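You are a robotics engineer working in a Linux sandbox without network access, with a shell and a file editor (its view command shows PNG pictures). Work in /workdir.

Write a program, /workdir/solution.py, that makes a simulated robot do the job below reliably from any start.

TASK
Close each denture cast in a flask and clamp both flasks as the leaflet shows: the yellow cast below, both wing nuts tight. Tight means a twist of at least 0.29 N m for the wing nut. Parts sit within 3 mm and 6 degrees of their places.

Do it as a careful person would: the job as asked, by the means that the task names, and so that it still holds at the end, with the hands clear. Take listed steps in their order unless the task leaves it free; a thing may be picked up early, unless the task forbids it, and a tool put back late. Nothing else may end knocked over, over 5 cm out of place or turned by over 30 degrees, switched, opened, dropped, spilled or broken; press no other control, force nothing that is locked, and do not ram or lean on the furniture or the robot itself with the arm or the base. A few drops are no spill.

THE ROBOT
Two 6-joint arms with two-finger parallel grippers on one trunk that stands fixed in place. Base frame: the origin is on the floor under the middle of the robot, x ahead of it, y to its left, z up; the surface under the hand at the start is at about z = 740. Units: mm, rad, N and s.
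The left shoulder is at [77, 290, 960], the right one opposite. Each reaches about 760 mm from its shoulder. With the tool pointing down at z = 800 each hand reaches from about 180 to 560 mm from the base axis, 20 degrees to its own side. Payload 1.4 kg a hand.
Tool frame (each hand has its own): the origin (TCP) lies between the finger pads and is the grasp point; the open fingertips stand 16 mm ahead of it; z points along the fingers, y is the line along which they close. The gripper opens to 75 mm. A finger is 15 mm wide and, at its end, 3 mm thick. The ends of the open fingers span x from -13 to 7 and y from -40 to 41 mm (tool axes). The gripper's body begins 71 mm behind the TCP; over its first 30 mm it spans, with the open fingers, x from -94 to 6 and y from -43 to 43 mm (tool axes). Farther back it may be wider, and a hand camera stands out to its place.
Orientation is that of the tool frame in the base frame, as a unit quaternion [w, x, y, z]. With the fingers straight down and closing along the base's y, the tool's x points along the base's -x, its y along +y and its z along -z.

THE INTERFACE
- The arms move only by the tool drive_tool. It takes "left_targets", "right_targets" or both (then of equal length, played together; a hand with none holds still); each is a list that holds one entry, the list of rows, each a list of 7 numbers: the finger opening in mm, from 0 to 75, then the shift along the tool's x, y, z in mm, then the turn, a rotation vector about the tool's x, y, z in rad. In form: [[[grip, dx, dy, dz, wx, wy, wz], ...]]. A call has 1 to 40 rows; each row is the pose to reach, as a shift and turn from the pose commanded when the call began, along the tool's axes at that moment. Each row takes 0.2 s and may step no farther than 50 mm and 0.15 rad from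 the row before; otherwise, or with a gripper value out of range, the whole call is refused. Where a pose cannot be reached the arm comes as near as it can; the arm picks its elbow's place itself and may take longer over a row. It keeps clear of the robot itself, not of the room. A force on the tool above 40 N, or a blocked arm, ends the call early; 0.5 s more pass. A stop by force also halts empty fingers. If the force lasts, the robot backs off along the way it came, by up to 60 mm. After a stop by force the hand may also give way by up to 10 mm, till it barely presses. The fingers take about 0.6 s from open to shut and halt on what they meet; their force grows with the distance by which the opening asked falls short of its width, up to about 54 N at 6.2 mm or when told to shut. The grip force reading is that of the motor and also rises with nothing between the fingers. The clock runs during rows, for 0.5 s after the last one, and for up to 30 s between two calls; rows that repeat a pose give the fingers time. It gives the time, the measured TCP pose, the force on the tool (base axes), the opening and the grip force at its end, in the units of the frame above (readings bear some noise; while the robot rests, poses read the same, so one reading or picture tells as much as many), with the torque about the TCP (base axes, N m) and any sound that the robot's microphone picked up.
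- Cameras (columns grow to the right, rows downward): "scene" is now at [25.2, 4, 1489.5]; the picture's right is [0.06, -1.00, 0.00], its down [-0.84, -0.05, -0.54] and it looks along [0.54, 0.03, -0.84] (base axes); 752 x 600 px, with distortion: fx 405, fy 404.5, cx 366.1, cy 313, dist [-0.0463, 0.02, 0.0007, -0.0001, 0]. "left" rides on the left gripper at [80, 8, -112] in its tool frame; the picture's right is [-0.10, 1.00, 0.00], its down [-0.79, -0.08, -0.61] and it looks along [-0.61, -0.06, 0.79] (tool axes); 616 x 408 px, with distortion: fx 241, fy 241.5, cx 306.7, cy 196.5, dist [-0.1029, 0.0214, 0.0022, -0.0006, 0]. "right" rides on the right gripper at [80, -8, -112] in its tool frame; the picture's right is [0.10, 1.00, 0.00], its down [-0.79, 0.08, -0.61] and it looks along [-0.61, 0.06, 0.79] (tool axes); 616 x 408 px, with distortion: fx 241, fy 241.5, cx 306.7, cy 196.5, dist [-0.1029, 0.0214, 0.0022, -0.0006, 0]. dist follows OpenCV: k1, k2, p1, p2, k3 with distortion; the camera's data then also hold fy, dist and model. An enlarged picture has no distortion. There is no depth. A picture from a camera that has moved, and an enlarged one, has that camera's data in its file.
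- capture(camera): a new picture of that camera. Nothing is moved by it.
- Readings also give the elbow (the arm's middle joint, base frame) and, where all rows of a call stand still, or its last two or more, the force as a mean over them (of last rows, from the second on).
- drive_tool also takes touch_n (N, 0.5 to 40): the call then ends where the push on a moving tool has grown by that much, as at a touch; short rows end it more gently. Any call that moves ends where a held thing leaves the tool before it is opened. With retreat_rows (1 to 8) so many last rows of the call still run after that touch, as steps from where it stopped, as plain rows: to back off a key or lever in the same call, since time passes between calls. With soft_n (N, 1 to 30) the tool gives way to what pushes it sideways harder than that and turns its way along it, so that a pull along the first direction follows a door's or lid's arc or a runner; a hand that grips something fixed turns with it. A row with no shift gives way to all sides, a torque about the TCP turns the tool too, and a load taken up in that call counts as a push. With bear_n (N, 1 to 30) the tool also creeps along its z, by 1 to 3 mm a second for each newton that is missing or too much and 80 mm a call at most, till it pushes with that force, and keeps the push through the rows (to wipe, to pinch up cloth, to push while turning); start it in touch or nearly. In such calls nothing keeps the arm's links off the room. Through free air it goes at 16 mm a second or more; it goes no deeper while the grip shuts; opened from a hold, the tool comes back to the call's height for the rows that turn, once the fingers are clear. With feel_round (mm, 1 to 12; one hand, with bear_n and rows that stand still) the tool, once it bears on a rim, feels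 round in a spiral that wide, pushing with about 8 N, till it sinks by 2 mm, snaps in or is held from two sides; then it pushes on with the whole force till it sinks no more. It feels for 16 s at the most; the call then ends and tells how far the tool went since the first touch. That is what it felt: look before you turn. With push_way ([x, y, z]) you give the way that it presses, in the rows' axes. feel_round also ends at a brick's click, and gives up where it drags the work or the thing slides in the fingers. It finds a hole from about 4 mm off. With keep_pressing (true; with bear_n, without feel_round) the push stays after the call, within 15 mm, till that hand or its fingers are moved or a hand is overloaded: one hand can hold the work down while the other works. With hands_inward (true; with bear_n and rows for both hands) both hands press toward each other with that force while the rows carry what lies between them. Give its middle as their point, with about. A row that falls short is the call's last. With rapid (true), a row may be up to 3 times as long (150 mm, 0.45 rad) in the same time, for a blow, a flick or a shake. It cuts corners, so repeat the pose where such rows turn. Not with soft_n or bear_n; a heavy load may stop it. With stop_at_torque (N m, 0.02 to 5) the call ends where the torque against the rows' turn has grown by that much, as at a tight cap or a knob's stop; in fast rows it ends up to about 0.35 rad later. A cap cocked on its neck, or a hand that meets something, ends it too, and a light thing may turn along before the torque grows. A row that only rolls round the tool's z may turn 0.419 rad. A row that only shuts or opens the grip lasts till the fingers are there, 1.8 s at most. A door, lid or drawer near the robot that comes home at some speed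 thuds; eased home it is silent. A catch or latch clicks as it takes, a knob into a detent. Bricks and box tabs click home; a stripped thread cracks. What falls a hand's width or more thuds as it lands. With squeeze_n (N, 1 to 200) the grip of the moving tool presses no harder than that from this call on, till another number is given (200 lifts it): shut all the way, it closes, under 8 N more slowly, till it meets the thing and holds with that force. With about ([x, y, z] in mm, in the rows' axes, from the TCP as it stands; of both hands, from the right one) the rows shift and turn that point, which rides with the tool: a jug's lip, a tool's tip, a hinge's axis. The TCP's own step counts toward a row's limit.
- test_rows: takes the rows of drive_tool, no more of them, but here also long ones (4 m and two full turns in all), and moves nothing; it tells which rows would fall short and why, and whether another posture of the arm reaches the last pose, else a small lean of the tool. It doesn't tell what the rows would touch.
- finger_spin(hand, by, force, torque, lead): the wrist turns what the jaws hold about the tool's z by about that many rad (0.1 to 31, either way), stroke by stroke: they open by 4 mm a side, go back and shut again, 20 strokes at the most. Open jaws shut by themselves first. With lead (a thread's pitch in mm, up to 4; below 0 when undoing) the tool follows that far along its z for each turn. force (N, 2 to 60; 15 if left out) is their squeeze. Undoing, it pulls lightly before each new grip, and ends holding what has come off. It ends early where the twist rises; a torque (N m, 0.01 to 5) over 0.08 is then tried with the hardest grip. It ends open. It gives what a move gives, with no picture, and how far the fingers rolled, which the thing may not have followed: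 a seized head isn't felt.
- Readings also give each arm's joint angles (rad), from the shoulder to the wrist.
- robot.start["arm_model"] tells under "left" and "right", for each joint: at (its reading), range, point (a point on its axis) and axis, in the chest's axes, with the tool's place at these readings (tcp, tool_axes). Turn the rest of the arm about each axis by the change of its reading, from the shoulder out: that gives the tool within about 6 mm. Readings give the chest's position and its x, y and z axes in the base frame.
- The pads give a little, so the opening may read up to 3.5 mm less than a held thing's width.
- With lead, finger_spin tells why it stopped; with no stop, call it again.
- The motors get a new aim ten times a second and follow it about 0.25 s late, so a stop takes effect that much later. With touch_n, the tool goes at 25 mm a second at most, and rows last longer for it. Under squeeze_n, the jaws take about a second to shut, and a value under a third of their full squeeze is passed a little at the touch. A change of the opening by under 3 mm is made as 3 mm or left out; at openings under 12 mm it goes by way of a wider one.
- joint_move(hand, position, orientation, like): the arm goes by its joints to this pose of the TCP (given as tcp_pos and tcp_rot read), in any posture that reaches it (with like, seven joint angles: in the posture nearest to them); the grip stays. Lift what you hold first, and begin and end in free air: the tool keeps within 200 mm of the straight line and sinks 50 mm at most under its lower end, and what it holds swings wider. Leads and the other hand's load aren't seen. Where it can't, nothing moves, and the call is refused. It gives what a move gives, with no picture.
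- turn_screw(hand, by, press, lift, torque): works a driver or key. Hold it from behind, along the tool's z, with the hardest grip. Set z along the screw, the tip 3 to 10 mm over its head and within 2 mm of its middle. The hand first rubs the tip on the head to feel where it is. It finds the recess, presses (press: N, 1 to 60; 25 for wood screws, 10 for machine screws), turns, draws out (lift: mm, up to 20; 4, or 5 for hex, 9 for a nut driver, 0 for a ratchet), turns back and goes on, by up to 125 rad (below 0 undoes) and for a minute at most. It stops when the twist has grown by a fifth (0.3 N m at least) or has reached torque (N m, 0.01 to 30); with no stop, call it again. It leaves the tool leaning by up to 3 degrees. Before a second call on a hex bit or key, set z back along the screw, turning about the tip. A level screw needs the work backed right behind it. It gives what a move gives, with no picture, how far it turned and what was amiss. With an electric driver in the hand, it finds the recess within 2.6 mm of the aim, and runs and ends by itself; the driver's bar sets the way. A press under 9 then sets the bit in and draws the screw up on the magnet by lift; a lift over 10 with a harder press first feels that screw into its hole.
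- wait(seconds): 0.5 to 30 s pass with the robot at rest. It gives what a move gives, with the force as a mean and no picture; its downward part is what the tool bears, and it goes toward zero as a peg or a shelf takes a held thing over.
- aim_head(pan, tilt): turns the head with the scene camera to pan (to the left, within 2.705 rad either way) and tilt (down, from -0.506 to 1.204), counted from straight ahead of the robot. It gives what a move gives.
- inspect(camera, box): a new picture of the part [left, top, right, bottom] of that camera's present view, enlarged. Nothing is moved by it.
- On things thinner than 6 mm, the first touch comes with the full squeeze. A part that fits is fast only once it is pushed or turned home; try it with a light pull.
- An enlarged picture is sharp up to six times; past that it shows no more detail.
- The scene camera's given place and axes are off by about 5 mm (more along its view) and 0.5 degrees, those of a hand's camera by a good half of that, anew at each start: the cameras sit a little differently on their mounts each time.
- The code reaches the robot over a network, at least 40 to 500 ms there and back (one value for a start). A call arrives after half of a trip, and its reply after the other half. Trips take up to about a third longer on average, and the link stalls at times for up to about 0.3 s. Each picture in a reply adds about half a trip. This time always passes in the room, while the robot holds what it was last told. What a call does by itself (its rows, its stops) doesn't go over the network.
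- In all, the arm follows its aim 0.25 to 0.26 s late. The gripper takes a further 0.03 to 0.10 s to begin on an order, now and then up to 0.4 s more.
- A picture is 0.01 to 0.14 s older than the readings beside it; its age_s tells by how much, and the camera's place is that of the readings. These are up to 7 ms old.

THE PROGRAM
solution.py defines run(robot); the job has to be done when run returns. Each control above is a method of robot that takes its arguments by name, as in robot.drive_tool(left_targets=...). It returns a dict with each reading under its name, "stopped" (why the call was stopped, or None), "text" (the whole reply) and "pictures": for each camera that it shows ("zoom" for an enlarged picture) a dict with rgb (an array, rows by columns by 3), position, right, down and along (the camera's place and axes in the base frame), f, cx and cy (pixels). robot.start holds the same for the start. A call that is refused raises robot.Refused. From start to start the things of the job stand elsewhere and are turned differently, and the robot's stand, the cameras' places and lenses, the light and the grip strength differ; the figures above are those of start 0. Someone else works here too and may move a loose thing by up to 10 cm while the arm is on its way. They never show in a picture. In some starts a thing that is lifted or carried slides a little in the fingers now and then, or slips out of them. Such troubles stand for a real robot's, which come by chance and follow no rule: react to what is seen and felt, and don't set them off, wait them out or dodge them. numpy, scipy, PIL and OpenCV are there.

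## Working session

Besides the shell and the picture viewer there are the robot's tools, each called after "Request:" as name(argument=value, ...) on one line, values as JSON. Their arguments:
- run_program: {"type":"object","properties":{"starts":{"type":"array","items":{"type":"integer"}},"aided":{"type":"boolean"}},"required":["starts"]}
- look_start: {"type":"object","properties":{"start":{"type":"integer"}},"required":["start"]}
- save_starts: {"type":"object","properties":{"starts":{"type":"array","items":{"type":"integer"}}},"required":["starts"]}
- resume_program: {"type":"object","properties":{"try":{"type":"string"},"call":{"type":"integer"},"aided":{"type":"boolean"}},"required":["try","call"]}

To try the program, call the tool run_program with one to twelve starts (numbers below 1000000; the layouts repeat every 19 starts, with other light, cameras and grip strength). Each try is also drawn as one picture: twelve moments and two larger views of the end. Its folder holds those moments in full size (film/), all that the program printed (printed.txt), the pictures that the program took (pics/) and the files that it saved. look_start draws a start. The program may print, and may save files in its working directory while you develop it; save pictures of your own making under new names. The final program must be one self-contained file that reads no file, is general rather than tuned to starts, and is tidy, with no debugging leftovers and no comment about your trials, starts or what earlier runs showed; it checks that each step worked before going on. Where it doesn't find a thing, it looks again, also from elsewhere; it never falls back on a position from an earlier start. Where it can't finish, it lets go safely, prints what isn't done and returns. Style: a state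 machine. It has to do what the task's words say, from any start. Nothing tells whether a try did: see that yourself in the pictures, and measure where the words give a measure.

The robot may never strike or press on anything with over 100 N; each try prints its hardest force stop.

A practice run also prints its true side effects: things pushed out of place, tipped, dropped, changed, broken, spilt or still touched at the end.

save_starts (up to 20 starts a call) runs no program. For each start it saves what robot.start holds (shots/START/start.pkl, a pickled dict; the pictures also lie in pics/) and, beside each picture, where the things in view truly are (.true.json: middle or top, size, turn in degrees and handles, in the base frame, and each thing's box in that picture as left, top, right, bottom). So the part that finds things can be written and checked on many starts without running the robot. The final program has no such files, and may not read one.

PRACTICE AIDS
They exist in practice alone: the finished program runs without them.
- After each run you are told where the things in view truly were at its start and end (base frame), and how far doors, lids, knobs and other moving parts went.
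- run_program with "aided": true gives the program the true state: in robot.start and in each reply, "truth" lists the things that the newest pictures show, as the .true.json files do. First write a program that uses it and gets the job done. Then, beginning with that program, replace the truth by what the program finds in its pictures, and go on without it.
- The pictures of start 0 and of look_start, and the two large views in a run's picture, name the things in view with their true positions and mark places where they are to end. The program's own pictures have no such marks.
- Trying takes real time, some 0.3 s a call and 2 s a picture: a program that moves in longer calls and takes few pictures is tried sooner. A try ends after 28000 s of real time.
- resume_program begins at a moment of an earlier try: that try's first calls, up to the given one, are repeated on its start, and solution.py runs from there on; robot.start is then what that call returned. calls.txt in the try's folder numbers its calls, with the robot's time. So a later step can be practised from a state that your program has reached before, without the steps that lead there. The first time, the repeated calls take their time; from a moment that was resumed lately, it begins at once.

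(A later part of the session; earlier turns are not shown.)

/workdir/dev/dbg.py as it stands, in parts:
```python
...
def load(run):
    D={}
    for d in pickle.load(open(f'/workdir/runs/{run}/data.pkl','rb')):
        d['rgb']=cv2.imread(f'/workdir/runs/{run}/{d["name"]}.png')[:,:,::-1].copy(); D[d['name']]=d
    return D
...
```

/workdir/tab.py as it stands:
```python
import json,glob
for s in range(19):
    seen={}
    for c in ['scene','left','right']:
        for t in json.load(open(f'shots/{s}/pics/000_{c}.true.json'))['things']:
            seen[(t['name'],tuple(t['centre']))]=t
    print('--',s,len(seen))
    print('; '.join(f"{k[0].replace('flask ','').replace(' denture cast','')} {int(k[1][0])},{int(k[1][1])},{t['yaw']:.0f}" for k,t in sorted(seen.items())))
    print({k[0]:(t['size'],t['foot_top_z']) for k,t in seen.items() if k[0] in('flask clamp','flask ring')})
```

```bash
cd /workdir; cat dev/kin0.py; cat dev/kin1.py; cat dev/kerr2.py; cat dev/dbg.py; cat dev/mk.sh; python3 tab.py
```

```text
import numpy as np, cv2, pickle, time, math
from scipy.spatial.transform import Rotation as Rot
def rv(v): return Rot.from_rotvec(v).as_matrix()
def logr(R): return Rot.from_matrix(R).as_rotvec()
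def pose(R,p):
    T=np.eye(4);T[:3,:3]=R;T[:3,3]=p;return T
def q2R(q): return Rot.from_quat([q[1],q[2],q[3],q[0]]).as_matrix()
def rd(r,h): return pose(q2R(r[h+'_tcp_rot']),r[h+'_tcp_pos'])
DOWN=np.diag([-1.,1,-1])
def Rz(a): return rv([0,0,a])
class H:
    def __init__(s,robot):
        s.r=robot; s.cmd={h:rd(robot.start,h) for h in('left','right')}; s.g={'left':75,'right':75}; s.log=[]
    def go(s,h,T,g=None,step=30,ast=0.12,hold=0,**kw):
        if g is not None: s.g[h]=g
        D=np.linalg.inv(s.cmd[h])@T; w=logr(D[:3,:3]); p=D[:3,3]
        n=max(1,math.ceil(np.linalg.norm(p)/step),math.ceil(np.linalg.norm(w)/ast))
        rows=[[s.g[h],*(p*min(k,n)/n),*(w*min(k,n)/n)] for k in range(1,n+1+hold)]
        t=time.time()
        r=s.r.drive_tool(**{h+'_targets':[[list(map(float,x)) for x in rows]]},**kw)
        s.cmd[h]=T.copy()
        E=np.linalg.inv(T)@rd(r,h)
        print('go',h,n,'real %.1f'%(time.time()-t),'t',r['time'],'err',np.round(rd(r,h)[:3,3]-T[:3,3],1),np.round(np.degrees(T[:3,:3]@logr(E[:3,:3])),2),'F',r[h+'_ft_force'],r['stopped'],list(r.get('pictures',{})))
        return r
from kin0 import *
def Ry(a): return rv([0,a,0])
def Rx(a): return rv([a,0,0])
SIDE={'left':1,'right':-1}
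def fk(h,q):
    a,q1,q2,q3,b,c=q
    ph=q1+q2+q3-np.pi
    W=np.array([60,300*SIDE[h],960.])+Rz(a)@(np.array([20,0,0.])+Ry(q1)@[0,0,264.]+Ry(q1+q2-np.pi/2)@[245,0,60.]+Ry(ph)@[0,0,-74.])
    R=Rz(a)@Ry(ph)@Rx(b)@Rz(c)@DOWN
    return pose(R,W+R@[44,0,166.3])
def ik(h,T):
    R=T[:3,:3];W=T[:3,3]-R@[44,0,166.3]-[60,300*SIDE[h],960.]
    a=math.atan2(W[1],W[0]); M=Rz(-a)@R@DOWN
    b=math.asin(-M[1,2]); ph=math.atan2(M[0,2],M[2,2]); c=math.atan2(M[1,0],M[1,1])
    r=math.hypot(W[0],W[1])-20+74*math.sin(ph); z=W[2]+74*math.cos(ph)
    L1,L2=264,math.hypot(245,60); d=math.hypot(r,z)
    ce=(d*d-L1*L1-L2*L2)/(2*L1*L2)
    if abs(ce)>1: return None
    e=math.acos(ce); q1=math.atan2(r,z)-math.atan2(L2*math.sin(e),L1+L2*ce); q2=e+math.atan2(60,245)
    return np.array([a,q1,q2,ph+np.pi-q1-q2,b,c])
def qread(r,h):
    q=r[h+'_joint angles'];s=SIDE[h]
    return np.array([-s*q[0],q[1],q[3],q[4],s*(q[5]-np.pi/2),s*q[6]])
def tool(p,yaw=0,pitch=0,roll=0): return pose(Rz(np.radians(yaw))@Ry(-np.radians(pitch))@Rz(np.radians(roll))@DOWN,p)
class Rec(H):
    def __init__(s,robot):
        super().__init__(robot); s.last=robot.start; s.n=0; s.data=[]
    def go(s,*a,**k):
        s.last=super().go(*a,**k); return s.last
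    def shot(s,name,cam,box=None):
        r=s.r.capture(camera=cam) if box is None else s.r.inspect(camera=cam,box=[int(b) for b in box])
        p=dict(r['pictures'][cam if box is None else 'zoom']); cv2.imwrite(name+'.png',p.pop('rgb')[:,:,::-1])
        p.update(name=name,cam=cam,reading={k:v for k,v in s.last.items() if k not in('pictures','text')},truth=r.get('truth'),box=box)
        s.data.append(p); pickle.dump(s.data,open('data.pkl','wb'))
    def zoomat(s,name,P,w=125):
        p=s.r.start['pictures']['scene']; d=np.array(P)-p['position']
        x,y=d@p['right']/(d@p['along']),d@p['down']/(d@p['along']); k=1+p['dist'][0]*(x*x+y*y)+p['dist'][1]*(x*x+y*y)**2
        u,v=p['cx']+p['f']*x*k,p['cy']+p['fy']*y*k
        s.shot(name,'scene',[u-w/2,v-w*.4,u+w/2,v+w*.4])
if __name__=='__main__' and False: pass
LO=np.array([-2.5,-1.5,0.3,-1.536,-1.536,-2.059]);HI=np.array([2.5,2.05,3.05,1.536,1.536,2.059])
def margin(q): return -9 if q is None else min((q-LO).min(),(HI-q).min())
def jgo(m,h,T,g=None):
    if g is not None: m.g[h]=g
    q0,q1=ik(h,m.cmd[h]),ik(h,T); n=max(1,math.ceil(np.abs(q1-q0).max()/0.06))
    Ts=[fk(h,q0+(q1-q0)*k/n) for k in range(1,n+1)]
    for i in range(0,n,40):
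        rows=[]
        for X in Ts[i:i+40]:
            D=np.linalg.inv(m.cmd[h])@X; rows.append([float(v) for v in (m.g[h],*D[:3,3],*logr(D[:3,:3]))])
        m.last=m.r.drive_tool(**{h+'_targets':[rows]}); m.cmd[h]=X
    print('jgo',np.round(rd(m.last,h)[:3,3]-T[:3,3],1),m.last['stopped'])
def two(m,TL,TR,g,n):
    kw={}
    for h,T in(('left',TL),('right',TR)):
        D=np.linalg.inv(m.cmd[h])@T; w=logr(D[:3,:3]); m.cmd[h]=T; m.g[h]=g
        kw[h+'_targets']=[[[float(v) for v in(g,*(D[:3,3]*k/n),*(w*k/n))] for k in range(1,n+1)]]
    r=m.last=m.r.drive_tool(**kw)
    print('two',[(np.round(rd(r,h)[:3,3]-m.cmd[h][:3,3],1),r[h+'_ft_force'],r[h+'_opening']) for h in SIDE],r['stopped'])
from dbg import *
import kin1
np.set_printoptions(linewidth=200,suppress=True,precision=1)
out=pickle.load(open('K.pkl','rb'));DEG=np.array([1,1,1,57.3,57.3,57.3])
exec(open('kerr.py').read().split('def fkl')[1].join(['def fkl','']).split('for name,use')[0])
def feats(h,q,M):
    p,a,T=fkl(h,q);x=T[:3,3];R=T[:3,:3];g=grav(h,q)
    J=np.array([np.r_[np.cross(a[j],x-p[j]),a[j]] for j in range(6)]).T
    q0=np.array([0,.6,1.6,.9,0,0]);dq=q-q0
    def about(c,A): return np.array([np.r_[np.cross(A[:,k],x-c),A[:,k]] for k in range(3)]).T
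    def tr(A): return np.vstack([A,np.zeros((3,A.shape[1]))])
    F={'offs':J*.025,'cam':np.hstack([tr(R)*2.5,about(apply(T,M[:3,3]),R)*.005]),'gain':J*dq*.02,'flex':J*g*.01,'sign':J*np.tanh(g/.05)*.005,
       'base':np.hstack([tr(np.eye(3))*3,about(p[0],np.eye(3))*.008]),'len':tr(np.array([unit(p[2]-p[1]),unit(p[3]-p[2]),unit(p[4]-p[3]),a[1]]).T)*2,
       'sin2':np.hstack([J*np.sin(2*q),J*np.cos(2*q)])*.01,'toolrot':about(x,R)*.03,'worldrot':about(x,np.eye(3))*.03,
       'lin':np.hstack([J*d for d in dq])*.015,'linxyz':np.hstack([np.diag([4,4,4,.02,.02,.02])*d for d in (x-[450,0,850])/300]),
       'lin_rot':np.hstack([about(x,np.eye(3))*d for d in dq])*.02,'lin_pos':np.hstack([tr(np.eye(3))*d for d in dq])*5}
    return F
from scipy.optimize import minimize
data=[]
for h,L in out:
    y=np.concatenate([gap(C@inv(M),T) for q,C,M,T in L]);Fs=[feats(h,q,M) for q,C,M,T in L]
    K={k:(lambda A:A@A.T)(np.vstack([F[k] for F in Fs])) for k in Fs[0]};data.append((y,K,len(L)))
keys=list(data[0][1])
def nll(z,keys,loo=False):
    s=0;rs=[]
    for y,K,n in data:
        C=sum(np.exp(2*a)*K[k] for a,k in zip(z,keys))+np.diag(np.tile(np.r_[[np.exp(2*z[-2])]*3,[np.exp(2*z[-1])*1e-5]*3],n))
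        s+=.5*y@np.linalg.solve(C,y)+.5*np.linalg.slogdet(C)[1]
        if loo:
            Ci=np.linalg.inv(C);al=Ci@y;rs+=[np.linalg.solve(Ci[6*i:6*i+6,6*i:6*i+6],al[6*i:6*i+6])*DEG for i in range(n)]
    return np.sqrt((np.array(rs)**2).mean(0)) if loo else s
for ks in(['offs','cam'],['offs','cam','gain','flex'],['offs','cam','gain','flex','base','len','sin2'],keys):
    r=minimize(nll,np.zeros(len(ks)+2),args=(ks,),method='L-BFGS-B',bounds=[(-5,3)]*(len(ks)+2))
    print(round(r.fun,1),{k:round(float(np.exp(a)),2) for k,a in zip(ks+['np','nr'],r.x)},np.round(nll(r.x,ks,True),2).tolist())
from vis import *
import pickle
def load(run):
    D={}
    for d in pickle.load(open(f'/workdir/runs/{run}/data.pkl','rb')):
        d['rgb']=cv2.imread(f'/workdir/runs/{run}/{d["name"]}.png')[:,:,::-1].copy(); D[d['name']]=d
    return D
def draw(view,bodies,s=2,crop=True,others=None):
    im=cv2.resize(view.rgb[:,:,::-1].astype(np.uint8),None,fx=s,fy=s,interpolation=cv2.INTER_CUBIC); al=[]
    for b in bodies:
        e=Edges(view,b,others or bodies,2000)
        if len(e)<3: continue
        e.find(3); al.append(e.pixels())
        for p,q,o in zip(e.pixels(),e.quality,e.offset):
            cv2.circle(im,tuple((((p+.5)*s-.5)*8).astype(int).tolist()),10,(0,255,0) if q>.3 and abs(o)<1.2 else (0,0,255),-1,cv2.LINE_AA,3)
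    if crop and al:
        al=np.vstack(al)*s;a=np.maximum(al.min(0)-30,0).astype(int);b=(al.max(0)+30).astype(int);im=im[a[1]:b[1],a[0]:b[0]]
    return im
def sheet(ims,cols,w,h,out='/workdir/m1.png'):
    t=[]
    for im in ims:
        k=min(w/im.shape[1],h/im.shape[0]);im=cv2.resize(im,(int(im.shape[1]*k),int(im.shape[0]*k)),interpolation=cv2.INTER_AREA if k<1 else cv2.INTER_CUBIC)
        t.append(np.pad(im,((0,h-im.shape[0]),(0,w-im.shape[1]),(0,0))))
    while len(t)%cols: t.append(np.zeros_like(t[0]))
    cv2.imwrite(out,np.vstack([np.hstack(t[i:i+cols]) for i in range(0,len(t),cols)]))
#!/bin/bash
# usage: mk.sh a.py b.py ... : concatenate into solution.py
cat "$@" | grep -v '^from \(kin0\|kin1\|geo\|vis\|arm\|mdl\) import' > /workdir/solution.py
-- 0 14
blue 420,-334,154; bottom 315,178,-91; bottom 520,171,175; clamp 520,-22,-52; lid 381,-210,-53; lid 578,-247,116; ring 391,390,-94; ring 554,322,8; green spring 652,147,157; green spring 653,77,-118; pressure plate 319,-7,-76; red yoke 589,-383,-33; wing nut 537,427,130; yellow 320,-368,177
{'flask clamp': ([172.0, 112.0, 196.0], [740.0, 936.0]), 'flask ring': ([96.0, 85.0, 32.0], [740.0, 772.0])}
-- 1 15
blue 477,-353,115; bottom 387,243,5; bottom 627,468,67; clamp 468,33,-97; lid 295,-189,-33; lid 479,-137,79; ring 348,399,8; ring 513,285,12; green spring 578,165,145; green spring 599,106,-172; pressure plate 310,9,-90; red yoke 598,-134,-82; wing nut 468,414,41; wing nut 498,181,-112; yellow 320,-372,60
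{'flask clamp': ([172.0, 112.0, 196.0], [740.0, 936.0]), 'flask ring': ([96.0, 85.0, 32.0], [740.0, 772.0])}
-- 2 15
blue 430,-421,63; bottom 351,64,15; bottom 498,63,86; clamp 453,-104,-90; lid 361,-277,130; lid 505,-311,-10; ring 349,222,69; ring 597,195,-93; green spring 431,332,-42; green spring 545,-160,73; pressure plate 334,-102,-80; red yoke 609,-101,82; wing nut 519,327,55; wing nut 594,59,-152; yellow 406,-556,-51
{'flask clamp': ([172.0, 112.0, 196.0], [740.0, 936.0]), 'flask ring': ([96.0, 85.0, 32.0], [740.0, 772.0])}
-- 3 16
blue 433,-455,-65; bottom 281,140,59; bottom 408,78,-95; clamp 481,-113,-72; lid 308,-225,-138; lid 526,-289,-84; ring 540,414,155; ring 577,240,-98; green spring 346,248,6; green spring 388,224,17; leaflet 696,-134,-93; pressure plate 301,-36,-82; red yoke 575,-443,-170; wing nut 341,348,-93; wing nut 545,65,18; yellow 343,-356,83
{'flask clamp': ([172.0, 112.0, 196.0], [740.0, 936.0]), 'flask ring': ([96.0, 85.0, 32.0], [740.0, 772.0])}
-- 4 15
blue 506,-518,105; bottom 351,29,-91; bottom 519,31,-157; clamp 481,-187,15; lid 352,-397,-104; lid 493,-363,173; ring 323,194,-15; ring 466,181,-15; green spring 442,-54,-177; green spring 561,216,-80; pressure plate 323,-199,-76; red yoke 611,-382,-69; wing nut 618,230,-40; wing nut 624,-35,-118; yellow 321,-511,9
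{'flask clamp': ([172.0, 112.0, 196.0], [740.0, 936.0]), 'flask ring': ([96.0, 85.0, 32.0], [740.0, 772.0])}
-- 5 15
blue 478,-451,-159; bottom 455,353,-87; bottom 541,108,-65; clamp 536,-149,3; lid 333,-255,-115; lid 489,-290,13; ring 380,186,72; ring 673,288,-13; green spring 462,1,11; green spring 721,108,60; pressure plate 324,-57,102; red yoke 616,-483,-126; wing nut 488,207,-164; wing nut 541,-43,60; yellow 353,-383,-9
{'flask clamp': ([172.0, 112.0, 196.0], [740.0, 936.0]), 'flask ring': ([96.0, 85.0, 32.0], [740.0, 772.0])}
-- 6 15
blue 484,-339,11; bottom 328,241,-8; bottom 452,183,-80; clamp 462,6,-96; lid 330,-203,-161; lid 473,-167,-122; ring 371,466,36; ring 565,300,-90; green spring 558,468,92; green spring 606,75,-99; pressure plate 314,5,-83; red yoke 576,-137,-99; wing nut 555,195,132; wing nut 699,365,7; yellow 490,-449,33
{'flask clamp': ([172.0, 112.0, 196.0], [740.0, 936.0]), 'flask ring': ([96.0, 85.0, 32.0], [740.0, 772.0])}
-- 7 15
blue 534,-384,177; bottom 354,243,-10; bottom 540,135,172; clamp 512,-34,-70; lid 398,-230,-90; lid 499,-250,-90; ring 461,411,-180; ring 551,284,96; green spring 407,137,-74; green spring 555,412,171; pressure plate 374,-83,-91; red yoke 627,-312,100; wing nut 710,88,92; wing nut 736,247,52; yellow 394,-383,165
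{'flask clamp': ([172.0, 112.0, 196.0], [740.0, 936.0]), 'flask ring': ([96.0, 85.0, 32.0], [740.0, 772.0])}
-- 8 15
blue 596,-384,-14; bottom 399,130,-90; bottom 517,145,178; clamp 503,-32,-93; lid 394,-248,-170; lid 519,-254,85; ring 405,345,77; ring 569,266,97; green spring 330,54,91; green spring 624,-22,103; pressure plate 365,-75,-99; red yoke 630,-233,-105; wing nut 453,247,8; wing nut 667,310,73; yellow 382,-403,140
{'flask clamp': ([172.0, 112.0, 196.0], [740.0, 936.0]), 'flask ring': ([96.0, 85.0, 32.0], [740.0, 772.0])}
-- 9 15
blue 322,-392,-30; bottom 300,154,-114; bottom 462,154,87; clamp 512,-38,104; lid 289,-186,-157; lid 438,-238,70; ring 313,379,-145; ring 499,283,106; green spring 400,241,32; green spring 631,314,-82; pressure plate 333,27,6; red yoke 584,-299,42; wing nut 431,389,126; wing nut 471,458,-10; yellow 452,-445,-47
{'flask clamp': ([172.0, 112.0, 196.0], [740.0, 936.0]), 'flask ring': ([96.0, 85.0, 32.0], [740.0, 772.0])}
-- 10 15
blue 578,-474,-50; bottom 391,188,-1; bottom 552,118,163; clamp 502,-58,-90; lid 375,-196,-84; lid 520,-305,94; ring 386,369,-147; ring 580,344,-134; green spring 480,229,-93; green spring 573,-210,-44; pressure plate 380,31,97; red yoke 691,-375,-74; wing nut 607,-26,142; wing nut 622,225,-40; yellow 374,-378,72
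{'flask clamp': ([172.0, 112.0, 196.0], [740.0, 936.0]), 'flask ring': ([96.0, 85.0, 32.0], [740.0, 772.0])}
-- 11 15
blue 460,-378,-105; bottom 336,217,-173; bottom 575,116,171; clamp 476,-45,-89; lid 323,-169,-74; lid 461,-238,168; ring 314,383,137; ring 498,284,-79; green spring 603,-118,128; green spring 672,218,-146; pressure plate 361,60,-80; red yoke 632,-344,67; wing nut 615,418,131; wing nut 647,-86,93; yellow 326,-407,-105
{'flask clamp': ([172.0, 112.0, 196.0], [740.0, 936.0]), 'flask ring': ([96.0, 85.0, 32.0], [740.0, 772.0])}
-- 12 15
blue 483,-203,141; bottom 364,176,-173; bottom 587,210,-96; clamp 468,8,-86; lid 359,-169,-95; lid 599,-11,-95; ring 330,394,173; ring 718,305,141; green spring 301,261,174; green spring 415,406,-113; pressure plate 303,3,93; red yoke 595,-231,-71; wing nut 510,403,-54; wing nut 603,315,123; yellow 426,-371,131
{'flask clamp': ([172.0, 112.0, 196.0], [740.0, 936.0]), 'flask ring': ([96.0, 85.0, 32.0], [740.0, 772.0])}
-- 13 15
blue 500,-441,-15; bottom 393,138,-73; bottom 635,315,-88; clamp 553,-92,-10; lid 387,-191,-82; lid 622,-429,28; ring 387,264,-87; ring 515,405,95; green spring 426,398,30; green spring 502,239,133; pressure plate 378,-35,-102; red yoke 682,-330,-176; wing nut 501,34,4; wing nut 756,293,5; yellow 444,-307,62
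{'flask clamp': ([172.0, 112.0, 196.0], [740.0, 936.0]), 'flask ring': ([96.0, 85.0, 32.0], [740.0, 772.0])}
-- 14 15
blue 490,-540,12; bottom 319,5,-138; bottom 486,30,146; clamp 485,-211,-87; lid 316,-367,3; lid 494,-387,162; ring 317,171,-117; ring 513,204,93; green spring 550,-65,-88; green spring 626,-78,-94; pressure plate 334,-194,-126; red yoke 617,-531,-136; wing nut 630,-125,-20; wing nut 723,183,87; yellow 353,-507,43
{'flask clamp': ([172.0, 112.0, 196.0], [740.0, 936.0]), 'flask ring': ([96.0, 85.0, 32.0], [740.0, 772.0])}
-- 15 15
blue 588,-445,13; bottom 442,190,-5; bottom 483,24,21; clamp 476,-216,-93; lid 335,-357,-113; lid 468,-376,-97; ring 302,116,-118; ring 608,-9,-99; green spring 558,190,-116; green spring 643,-243,-49; pressure plate 353,-161,78; red yoke 607,-584,-104; wing nut 548,260,37; wing nut 667,94,-103; yellow 313,-544,175
{'flask clamp': ([172.0, 112.0, 196.0], [740.0, 936.0]), 'flask ring': ([96.0, 85.0, 32.0], [740.0, 772.0])}
-- 16 16
blue 321,-466,91; bottom 290,50,11; bottom 433,110,132; clamp 520,-179,3; lid 302,-357,176; lid 460,-401,-10; ring 282,194,-145; ring 632,271,-108; green spring 373,-182,107; green spring 534,231,72; leaflet 729,-137,-89; pressure plate 286,-196,-67; red yoke 569,-377,-83; wing nut 467,-47,21; wing nut 541,146,72; yellow 428,-553,-137
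{'flask clamp': ([172.0, 112.0, 196.0], [740.0, 936.0]), 'flask ring': ([96.0, 85.0, 32.0], [740.0, 772.0])}
-- 17 15
blue 448,-431,-142; bottom 291,54,-165; bottom 470,181,-14; clamp 481,-113,88; lid 293,-365,-148; lid 341,-185,-62; ring 317,359,-86; ring 680,213,-99; green spring 382,151,-127; green spring 602,-69,62; pressure plate 289,-61,179; red yoke 640,-415,-134; wing nut 466,34,-93; wing nut 572,32,-99; yellow 309,-520,-18
{'flask clamp': ([172.0, 112.0, 196.0], [740.0, 936.0]), 'flask ring': ([96.0, 85.0, 32.0], [740.0, 772.0])}
-- 18 15
blue 278,-355,5; bottom 280,-4,-90; bottom 461,-20,-56; clamp 486,-213,6; lid 263,-488,-70; lid 444,-442,115; ring 278,147,-130; ring 430,156,-88; green spring 435,-351,80; green spring 479,-314,0; pressure plate 327,-205,-90; red yoke 568,-430,76; wing nut 561,214,61; wing nut 580,83,-118; yellow 284,-646,76
{'flask clamp': ([172.0, 112.0, 196.0], [740.0, 936.0]), 'flask ring': ([96.0, 85.0, 32.0], [740.0, 772.0])}
```

View /workdir/start0/pics/000_scene.png

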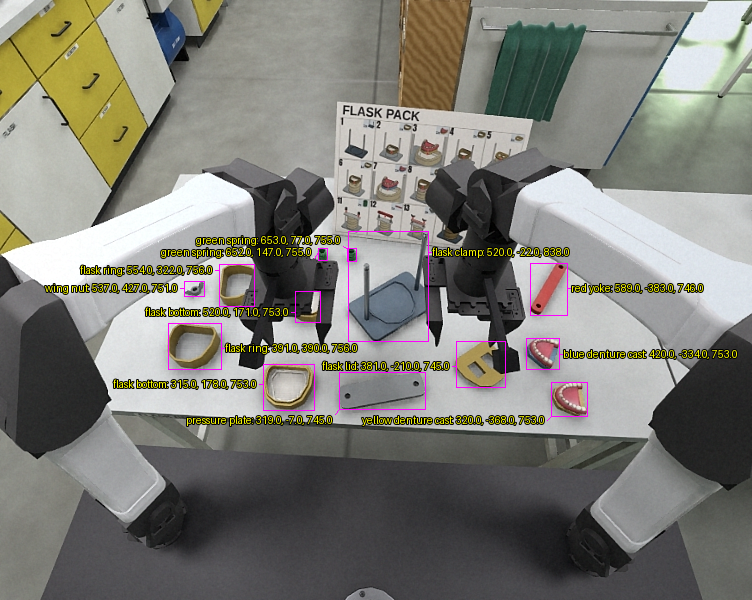

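```bash
cd /workdir; cat dev/kerr.py; cat dev/e4.py; cat dev/fitgeo.py | head -30; ls runs runs/009_start1 shots/0 shots/0/pics; cat shots/0/pics/000_scene.true.json | head -80
```

```text
from dbg import *
import kin1
from scipy.optimize import least_squares
np.set_printoptions(linewidth=200,suppress=True,precision=1)
R=pickle.load(open('R.pkl','rb'));DEG=np.array([1,1,1,57.3,57.3,57.3]);out=[]
for r in R:
    for h in('left','right'):
        L=[]
        for n,d,c in r['hand']:
            if d['cam']!=h: continue
            T=kin1.rd(d['reading'],h);M=inv(T)@stated_pose(d);q=kin1.ik(h,T)
            L.append((q,c.T,M,T))
        out.append((h,L))
pickle.dump(out,open('K.pkl','wb'))
for h,L in out[4:5]+out[1:2]:
    print(h,L[0][2][:3,3])
    for q,C,M,T in L: print(np.round(q*57.3),gap(C@inv(M),T)*DEG)
def fkl(h,q):
    a,q1,q2,q3,b,c=q;ph=q1+q2+q3-np.pi;B=np.array([60,300*kin1.SIDE[h],960.]);Z=rot_z(a)
    S=B+Z@[20,0,0];E=S+Z@rot_y(q1)@[0,0,264];P=E+Z@rot_y(q1+q2-np.pi/2)@[245,0,60];W=P+Z@rot_y(ph)@[0,0,-74];T=kin1.fk(h,q)
    return [B,S,E,P,W,W],[UP,Z[:,1],Z[:,1],Z[:,1],(Z@rot_y(ph))[:,0],-T[:3,2]],T
def grav(h,q):
    p,a,T=fkl(h,q);m=[(1,(p[1]+p[2])/2,1.3),(2,(p[2]+p[3])/2,1.0),(3,(p[3]+p[4])/2,.45),(4,p[4],.4),(5,apply(T,[-40,0,-95]),.7)]
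    return np.array([sum(a[j]@np.cross(x-p[j],[0,0,-9.81e-3*w]) for k,x,w in m if k>=j) for j in range(6)])
for name,use in[('offs',(1,0,0)),('offs+flex',(1,1,0)),('offs+flex+sign',(1,1,1))]:
  print(name)
  for h,L in out:
    G=[grav(h,x[0]) for x in L]
    def res(p,pr=True):
        o=[]
        for (q,C,M,T),g in zip(L,G):
            F=kin1.fk(h,q+(p[:6]+use[1]*p[12:18]*g+use[2]*p[18:24]*np.tanh(g/.05))/1000)@M@pose(rot(p[9:12]/1000),p[6:9])
            o.append(gap(C@inv(M),F@inv(M))*DEG*[1,1,1,3,3,3])
        return np.concatenate(o+[p[:6]/50,p[6:9]/3,p[9:12]/6,p[12:]/20]) if pr else np.array(o)/[1,1,1,3,3,3]
    s=least_squares(res,np.zeros(24),loss='soft_l1');print(' ',h,len(L),'rms',np.sqrt((res(s.x,False)**2).mean(0)),s.x[:6],s.x[6:12],s.x[12:18] if use[1] else '',s.x[18:] if use[2] else '')
def run(robot):
    m=Rec(robot); rng=np.random.default_rng(int(abs(robot.start['left_tcp_pos'][0])*10))
    home={h:fk(h,np.array([0.75*SIDE[h],0.0,1.65,1.49,0,0])) for h in SIDE}
    for h in SIDE: jgo(m,h,home[h],75)
    m.shot('scene','scene'); th=m.data[-1]['truth']; th=th['things'] if isinstance(th,dict) else th
    cl=[t for t in th if 'clamp' in t['name']][0]['centre']
    for i,t in enumerate(th):
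        c=list(t['centre'])
        if 'leaflet' in t['name']: continue
        m.zoomat('s_%s%d'%(t['name'].replace(' ','_'),i),c if 'clamp' not in t['name'] else [c[0],c[1],810],125 if 'clamp' not in t['name'] else 160)
    for h in SIDE:
        m.shot('f75_'+h,h,[215,130,400,253]); m.go(h,home[h],g=0,hold=2); m.shot('f0_'+h,h,[215,130,400,253]); m.go(h,home[h],g=75,hold=2)
        for i,t in enumerate(th):
            c=np.array(t['centre']); base=np.array([60,300*SIDE[h]]); d=c[:2]-base; az=np.degrees(math.atan2(d[1],d[0]))
            if 'leaflet' in t['name'] or np.linalg.norm(d)>640 or SIDE[h]*c[1]<-80: continue
            isc='clamp' in t['name']
            if not isc and np.linalg.norm(c[:2]-cl[:2])<175: continue
            if not isc and SIDE[h]*(c[1]-cl[1])<0 and c[0]>cl[0]-100: continue
            for rep in range(2):
                for tr in range(300):
                    pitch=rng.uniform(0,5+tr/5); roll=rng.uniform(-1,1)*(100 if pitch<15 else 30)*(0.3 if isc else 1)
                    T=tool([0,0,0],az+rng.uniform(-10,10),pitch,roll); look=T[:3,:3]@np.array([-.5,0,.866])
                    cam=np.array([c[0],c[1],800 if isc else 750])-look*(300 if isc else rng.uniform(185,215)); T[:3,3]=cam-T[:3,:3]@[80,0,-112]
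                    if margin(ik(h,T))>0.06 and T[2,3]>812 and cam[2]>830: break
                else: continue
                hi=fk(h,np.array([ik(h,T)[0],0.1,1.7,1.0,0,0]))
                if rep==0: jgo(m,h,hi)
                jgo(m,h,T); m.last=robot.wait(seconds=0.5)
                n='h_%s_%s%d_%d'%(h,t['name'].replace(' ','_'),i,rep)
                m.shot(n,h); m.shot(n+'_z',h,[190,70,426,226] if not isc else [130,30,490,268])
            jgo(m,h,hi)
        jgo(m,h,home[h])
from dbg import *
from par import *
import sys,time,json
K={'flask clamp':'clamp','flask bottom':'bottom','flask ring':'ring','flask lid':'lid','pressure plate':'plate','red yoke':'yoke','green spring':'spring','wing nut':'nut','yellow denture cast':'yellow','blue denture cast':'blue'}
S=shapes(P0)
def things(d):
    t=d['truth'];return [x for x in (t['things'] if isinstance(t,dict) else t) if x['name'] in K]
def body(t):
    k=K[t['name']];return Body(k,S[k],flat(*t['centre'][:2],rad(t['yaw']))@shift(-S[k].middle[0],-S[k].middle[1]))
LEVEL=information([.4,.4,.01,.01,.01,.35])
def setup(run):
    D=load(run);B={}
    def get(d):
        out=[]
        for t in things(d):
            key=(t['name'],tuple(t['centre']))
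            if key not in B: B[key]=body(t)
            out.append(B[key])
        return out
    allb=get(D['scene']);cam=Camera(stated_pose(D['scene']));pairs=[];priors={cam:(cam.T,information([8,8,8,1,1,1]))}
    v=View(D['scene'],cam);sweep([(v,b) for b in allb],cam,priors[cam][1],allb,most=500);refine([(v,b) for b in allb],priors,allb)
    views={}
    for n,d in D.items():
        if n[:2]=='s_':
            v=View(d,cam);views[n]=v;bs=get(d);pairs+=[(v,b) for b in bs if v.shows(v.project(b.middle),30)]
    refine(pairs,priors,allb,(6,4,3))
    print(run,'scene',np.round(gap(cam.T,priors[cam][0])*[1,1,1,57.3,57.3,57.3],2),support(pairs,allb))
    hand=[]
    for n,d in D.items():
        if n[:2]=='h_' and n[-1]!='z':
runs:
002_start1
003_start7
004_start7
005_start7
006_start7
007_start7
007_start8
008_start8
009_start1
009_start4
009_start9

runs/009_start1:
calls.txt
data.pkl
f0_left.png
f0_right.png
f75_left.png
f75_right.png
film
film.png
h_left_flask_bottom1_0.png
h_left_flask_bottom1_0_z.png
h_left_flask_bottom1_1.png
h_left_flask_bottom1_1_z.png
h_left_flask_bottom5_0.png
h_left_flask_bottom5_0_z.png
h_left_flask_bottom5_1.png
h_left_flask_bottom5_1_z.png
h_left_flask_clamp0_0.png
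h_left_flask_clamp0_0_z.png
h_left_flask_clamp0_1.png
h_left_flask_clamp0_1_z.png
h_left_flask_ring3_0.png
h_left_flask_ring3_0_z.png
h_left_flask_ring3_1.png
h_left_flask_ring3_1_z.png
h_left_flask_ring7_0.png
h_left_flask_ring7_0_z.png
h_left_flask_ring7_1.png
h_left_flask_ring7_1_z.png
h_left_wing_nut14_0.png
h_left_wing_nut14_0_z.png
h_left_wing_nut14_1.png
h_left_wing_nut14_1_z.png
h_right_blue_denture_cast6_0.png
h_right_blue_denture_cast6_0_z.png
h_right_blue_denture_cast6_1.png
h_right_blue_denture_cast6_1_z.png
h_right_flask_clamp0_0.png
h_right_flask_clamp0_0_z.png
h_right_flask_clamp0_1.png
h_right_flask_clamp0_1_z.png
h_right_flask_lid4_0.png
h_right_flask_lid4_0_z.png
h_right_flask_lid4_1.png
h_right_flask_lid4_1_z.png
h_right_red_yoke10_0.png
h_right_red_yoke10_0_z.png
h_right_red_yoke10_1.png
h_right_red_yoke10_1_z.png
h_right_yellow_denture_cast2_0.png
h_right_yellow_denture_cast2_0_z.png
h_right_yellow_denture_cast2_1.png
h_right_yellow_denture_cast2_1_z.png
pics
printed.txt
s_blue_denture_cast6.png
s_flask_bottom1.png
s_flask_bottom5.png
s_flask_clamp0.png
s_flask_lid4.png
s_flask_lid8.png
s_flask_ring3.png
s_flask_ring7.png
s_green_spring11.png
s_green_spring12.png
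s_pressure_plate9.png
s_red_yoke10.png
s_wing_nut13.png
s_wing_nut14.png
s_yellow_denture_cast2.png
scene.png
solution.py

shots/0:
pics
start.pkl

shots/0/pics:
000_left.json
000_left.png
000_left.true.json
000_right.json
000_right.png
000_right.true.json
000_scene.json
000_scene.png
000_scene.true.json
{"time_s": 0.0, "things": [{"name": "flask clamp", "centre": [520.0, -22.0, 838.0], "size": [172.0, 112.0, 196.0], "yaw": -52.0, "tilt": 0, "foot_top_z": [740.0, 936.0], "box": [348, 231, 428, 341]}, {"name": "flask bottom", "centre": [315.0, 178.0, 753.0], "size": [96.0, 85.0, 27.0], "yaw": -91.0, "tilt": 0, "foot_top_z": [740.0, 767.0], "box": [263, 364, 314, 410]}, {"name": "yellow denture cast", "centre": [320.0, -368.0, 753.0], "size": [66.0, 58.0, 26.0], "yaw": 177.0, "tilt": 0, "foot_top_z": [740.0, 766.0], "box": [551, 382, 587, 416]}, {"name": "flask ring", "centre": [391.0, 390.0, 756.0], "size": [96.0, 85.0, 32.0], "yaw": -94.0, "tilt": 0, "foot_top_z": [740.0, 772.0], "box": [168, 323, 221, 369]}, {"name": "flask lid", "centre": [381.0, -210.0, 745.0], "size": [96.0, 85.0, 11.0], "yaw": -53.0, "tilt": 0, "foot_top_z": [740.0, 751.0], "box": [456, 341, 505, 387]}, {"name": "flask bottom", "centre": [520.0, 171.0, 753.0], "size": [96.0, 85.0, 27.0], "yaw": 175.0, "tilt": 0, "foot_top_z": [740.0, 767.0], "box": [295, 291, 320, 322]}, {"name": "blue denture cast", "centre": [420.0, -334.0, 753.0], "size": [66.0, 58.0, 26.0], "yaw": 154.0, "tilt": 0, "foot_top_z": [740.0, 766.0], "box": [526, 338, 559, 369]}, {"name": "flask ring", "centre": [554.0, 322.0, 756.0], "size": [96.0, 85.0, 32.0], "yaw": 8.0, "tilt": 0, "foot_top_z": [740.0, 772.0], "box": [219, 264, 254, 306]}, {"name": "flask lid", "centre": [578.0, -247.0, 745.0], "size": [96.0, 85.0, 11.0], "yaw": 116.0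, "tilt": 0, "foot_top_z": [740.0, 751.0]}, {"name": "pressure plate", "centre": [319.0, -7.0, 745.0], "size": [166.0, 48.0, 10.0], "yaw": -76.0, "tilt": 0, "foot_top_z": [740.0, 750.0], "box": [339, 372, 425, 409]}, {"name": "red yoke", "centre": [589.0, -383.0, 746.0], "size": [166.0, 26.0, 12.0], "yaw": -33.0, "tilt": 0, "foot_top_z": [740.0, 752.0], "box": [530, 263, 567, 315]}, {"name": "green spring", "centre": [653.0, 77.0, 755.0], "size": [21.0, 21.0, 30.0], "yaw": -118.0, "tilt": 0, "foot_top_z": [740.0, 770.0], "box": [347, 248, 356, 261]}, {"name": "green spring", "centre": [652.0, 147.0, 755.0], "size": [21.0, 21.0, 30.0], "yaw": 157.0, "tilt": 0, "foot_top_z": [740.0, 770.0], "box": [318, 248, 327, 260]}, {"name": "wing nut", "centre": [537.0, 427.0, 751.0], "size": [48.0, 20.0, 23.0], "yaw": 130.0, "tilt": 0, "foot_top_z": [740.0, 763.0], "box": [184, 281, 204, 296]}]}
```

```bash
cd /workdir; cat dev/mont.py; R=runs/009_start1; python3 dev/mont.py m1.png 2 760 $R/h_left_flask_ring3_0.png $R/h_right_flask_lid4_0.png $R/f75_left.png $R/f0_left.png; sed -n 30,60p dev/fitgeo.py; python3 - <<'E'
import pickle
D=pickle.load(open('/workdir/runs/009_start1/data.pkl','rb'))
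d=[x for x in D if x['name']=='f75_left'][0]
print({k:v for k,v in d.items() if k!='truth'})
E
```

```text
import sys,cv2,numpy as np
# mont.py out cols width files...
out,cols,w=sys.argv[1],int(sys.argv[2]),int(sys.argv[3]); ims=[]
for f in sys.argv[4:]:
    im=cv2.imread(f); im=cv2.resize(im,(w,int(im.shape[0]*w/im.shape[1])),interpolation=cv2.INTER_AREA if w<im.shape[1] else cv2.INTER_CUBIC)
    cv2.putText(im,f.split('/')[-1][:-4],(4,14),0,0.5,(255,0,255),1); ims.append(im)
h=max(i.shape[0] for i in ims); ims=[np.pad(i,((0,h-i.shape[0]),(0,0),(0,0))) for i in ims]
while len(ims)%cols: ims.append(np.zeros_like(ims[0]))
cv2.imwrite(out,np.vstack([np.hstack(ims[i:i+cols]) for i in range(0,len(ims),cols)]))
        if n[:2]=='h_' and n[-1]!='z':
            c=Camera(stated_pose(d));T0=c.T;bs=get(d);v=View(d,c);vz=View(D[n+'_z'],c);views[n]=v;views[n+'_z']=vz
            for w in(v,vz):
                yy,xx=np.mgrid[:w.size[1],:w.size[0]];dark=w.rgb.max(2)<.42*np.percentile(w.rgb.max(2),80);grey=np.ptp(w.rgb,axis=2)<22
                lab,_=ndimage.label(ndimage.binary_opening(dark&grey,iterations=2));r=w.rays(np.stack([xx,yy],-1))
                ids=np.unique(lab[(r[...,1]>-.05)&(abs(r[...,0])<.6)&(abs(r[...,0])>.24)]);w.hidden=ndimage.binary_dilation(np.isin(lab,ids[ids>0]),iterations=5)|((r[...,1]>.33)&(abs(r[...,0])<.7))
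            if not bs: continue
            info=np.linalg.inv(np.linalg.inv(information([4,4,4,.3,.3,.3]))+(lambda A:A@np.linalg.inv(information([.01,.01,.01,3,3,3]))@A.T)(np.block([[np.eye(3),np.cross(np.eye(3),-T0[:3,:3]@[0,0,140.]).T*-1],[np.zeros((3,3)),np.eye(3)]]).T.T))
            info=information([9,9,9,3,3,3])
            pp=[(v,b) for b in bs];sweep(pp,c,info,bs,tries=4000,most=300);refine(pp,{c:(T0,info)},bs,(8,5,3,3))
            pp+=[(vz,b) for b in bs if vz.shows(vz.project(b.middle),0)];refine(pp,{c:(T0,info)},bs,(4,3))
            su=support(pp,bs)
            if su[0]>.5: pairs+=pp;priors[c]=(T0,info);hand.append((n,d,c))
            else: print('  bad',n,np.round(su,2))
    for b in B.values(): priors[b]=(b.T,LEVEL)
    return dict(D=D,pairs=pairs,priors=priors,bodies=list(B.values()),views=views,hand=hand,cam=cam)
if __name__=='__main__':
    t=time.time();R=[setup('009_start%d'%s) for s in(1,4,9)];print(time.time()-t)
    for r in R:
        for d in r['D'].values(): d.pop('rgb')
        for v in r['views'].values(): v.pyramid={};v.rgb=v.rgb.astype(np.uint8)
    pickle.dump(R,open('R.pkl','wb'))
{'position': array([ 165.3,  405.2, 1135.9]), 'right': array([-0.6127,  0.7902,  0.0128]), 'down': array([0.6399, 0.4863, 0.595 ]), 'along': array([ 0.4639,  0.3727, -0.8036]), 'f': 783.1, 'cx': 305.0, 'cy': 222.6, 'age_s': 0.082, 'name': 'f75_left', 'cam': 'left', 'reading': {'stopped': None, 'time': 9.9, 'left_tcp_pos': [225.9, 453.3, 1022.4], 'left_tcp_rot': [-0.012, -0.37, 0.929, 0.002], 'left_ft_force': [1.9, 0.8, 1.1], 'left_wrist_torque': [-0.01, 0.04, 0.04], 'left_opening': 75.0, 'left_finger_force': 0.0, 'left_joint angles': [-0.74, 0.021, 0.0, 1.639, 1.503, 1.583, 0.016], 'left_elbow': [79.2, 317.0, 1224.1], 'right_tcp_pos': [232.6, -457.9, 1022.7],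 'right_tcp_rot': [0.007, 0.371, 0.929, -0.004], 'right_ft_force': [3.5, -1.7, 2.1], 'right_wrist_torque': [-0.09, -0.03, 0.01], 'right_opening': 75.0, 'right_finger_force': 0.1, 'right_joint angles': [-0.742, 0.019, 0.0, 1.635, 1.473, 1.573, 0.017], 'right_elbow': [77.9, -317.0, 1223.9], "right joints allow a turn about the tool's z of": [2.094, -2.094], 'chest position': [0.0, 0.0, 959.9], 'chest axes': [[1.0, 0.0, 0.0], [0.0, 1.0, 0.0], [0.0, 0.0, 1.0]], 'head pan, tilt': [-0.005, 1.056], 'truth': [{'name': 'flask clamp', 'centre': [468.0, 33.0, 838.0], 'size': [172.0, 112.0, 196.0], 'yaw': -97.0, 'tilt': 0, 'foot_top_z': [740.0, 936.0]}, {'name': 'flask bottom', 'centre': [387.0, 243.0, 753.0], 'size': [96.0, 85.0, 27.0], 'yaw': 5.0, 'tilt': 0, 'foot_top_z': [740.0, 767.0]}, {'name': 'yellow denture cast', 'centre': [320.0, -372.0, 753.0], 'size': [66.0, 58.0, 26.0], 'yaw': 60.0, 'tilt': 0, 'foot_top_z': [740.0, 766.0]}, {'name': 'flask ring', 'centre': [348.0, 399.0, 756.0], 'size': [96.0, 85.0, 32.0], 'yaw': 8.0, 'tilt': 0, 'foot_top_z': [740.0, 772.0]}, {'name': 'flask lid', 'centre': [295.0, -189.0, 745.0], 'size': [96.0, 85.0, 11.0], 'yaw': -33.0, 'tilt': 0, 'foot_top_z': [740.0, 751.0]}, {'name': 'flask bottom', 'centre': [627.0, 468.0, 753.0], 'size': [96.0, 85.0, 27.0], 'yaw': 67.0, 'tilt': 0, 'foot_top_z': [740.0, 767.0]}, {'name': 'blue denture cast', 'centre': [477.0, -353.0, 753.0], 'size': [66.0, 58.0, 26.0], 'yaw': 115.0, 'tilt': 0, 'foot_top_z': [740.0, 766.0]}, {'name': 'flask ring', 'centre': [513.0, 285.0, 756.0], 'size': [96.0, 85.0, 32.0], 'yaw': 12.0, 'tilt': 0, 'foot_top_z': [740.0, 772.0]}, {'name': 'flask lid', 'centre': [479.0, -137.0, 745.0], 'size': [96.0, 85.0, 11.0], 'yaw': 79.0, 'tilt': 0, 'foot_top_z': [740.0, 751.0]}, {'name': 'pressure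 plate', 'centre': [310.0, 9.0, 745.0], 'size': [166.0, 48.0, 10.0], 'yaw': -90.0, 'tilt': 0, 'foot_top_z': [740.0, 750.0]}, {'name': 'red yoke', 'centre': [598.0, -134.0, 746.0], 'size': [166.0, 26.0, 12.0], 'yaw': -82.0, 'tilt': 0, 'foot_top_z': [740.0, 752.0]}, {'name': 'green spring', 'centre': [578.0, 165.0, 755.0], 'size': [21.0, 21.0, 30.0], 'yaw': 145.0, 'tilt': 0, 'foot_top_z': [740.0, 770.0]}, {'name': 'green spring', 'centre': [599.0, 106.0, 755.0], 'size': [21.0, 21.0, 30.0], 'yaw': -172.0, 'tilt': 0, 'foot_top_z': [740.0, 770.0]}, {'name': 'wing nut', 'centre': [498.0, 181.0, 751.0], 'size': [48.0, 20.0, 23.0], 'yaw': -112.0, 'tilt': 0, 'foot_top_z': [740.0, 763.0]}, {'name': 'wing nut', 'centre': [468.0, 414.0, 751.0], 'size': [48.0, 20.0, 23.0], 'yaw': 41.0, 'tilt': 0, 'foot_top_z': [740.0, 763.0]}]}, 'box': [215, 130, 400, 253]}
```

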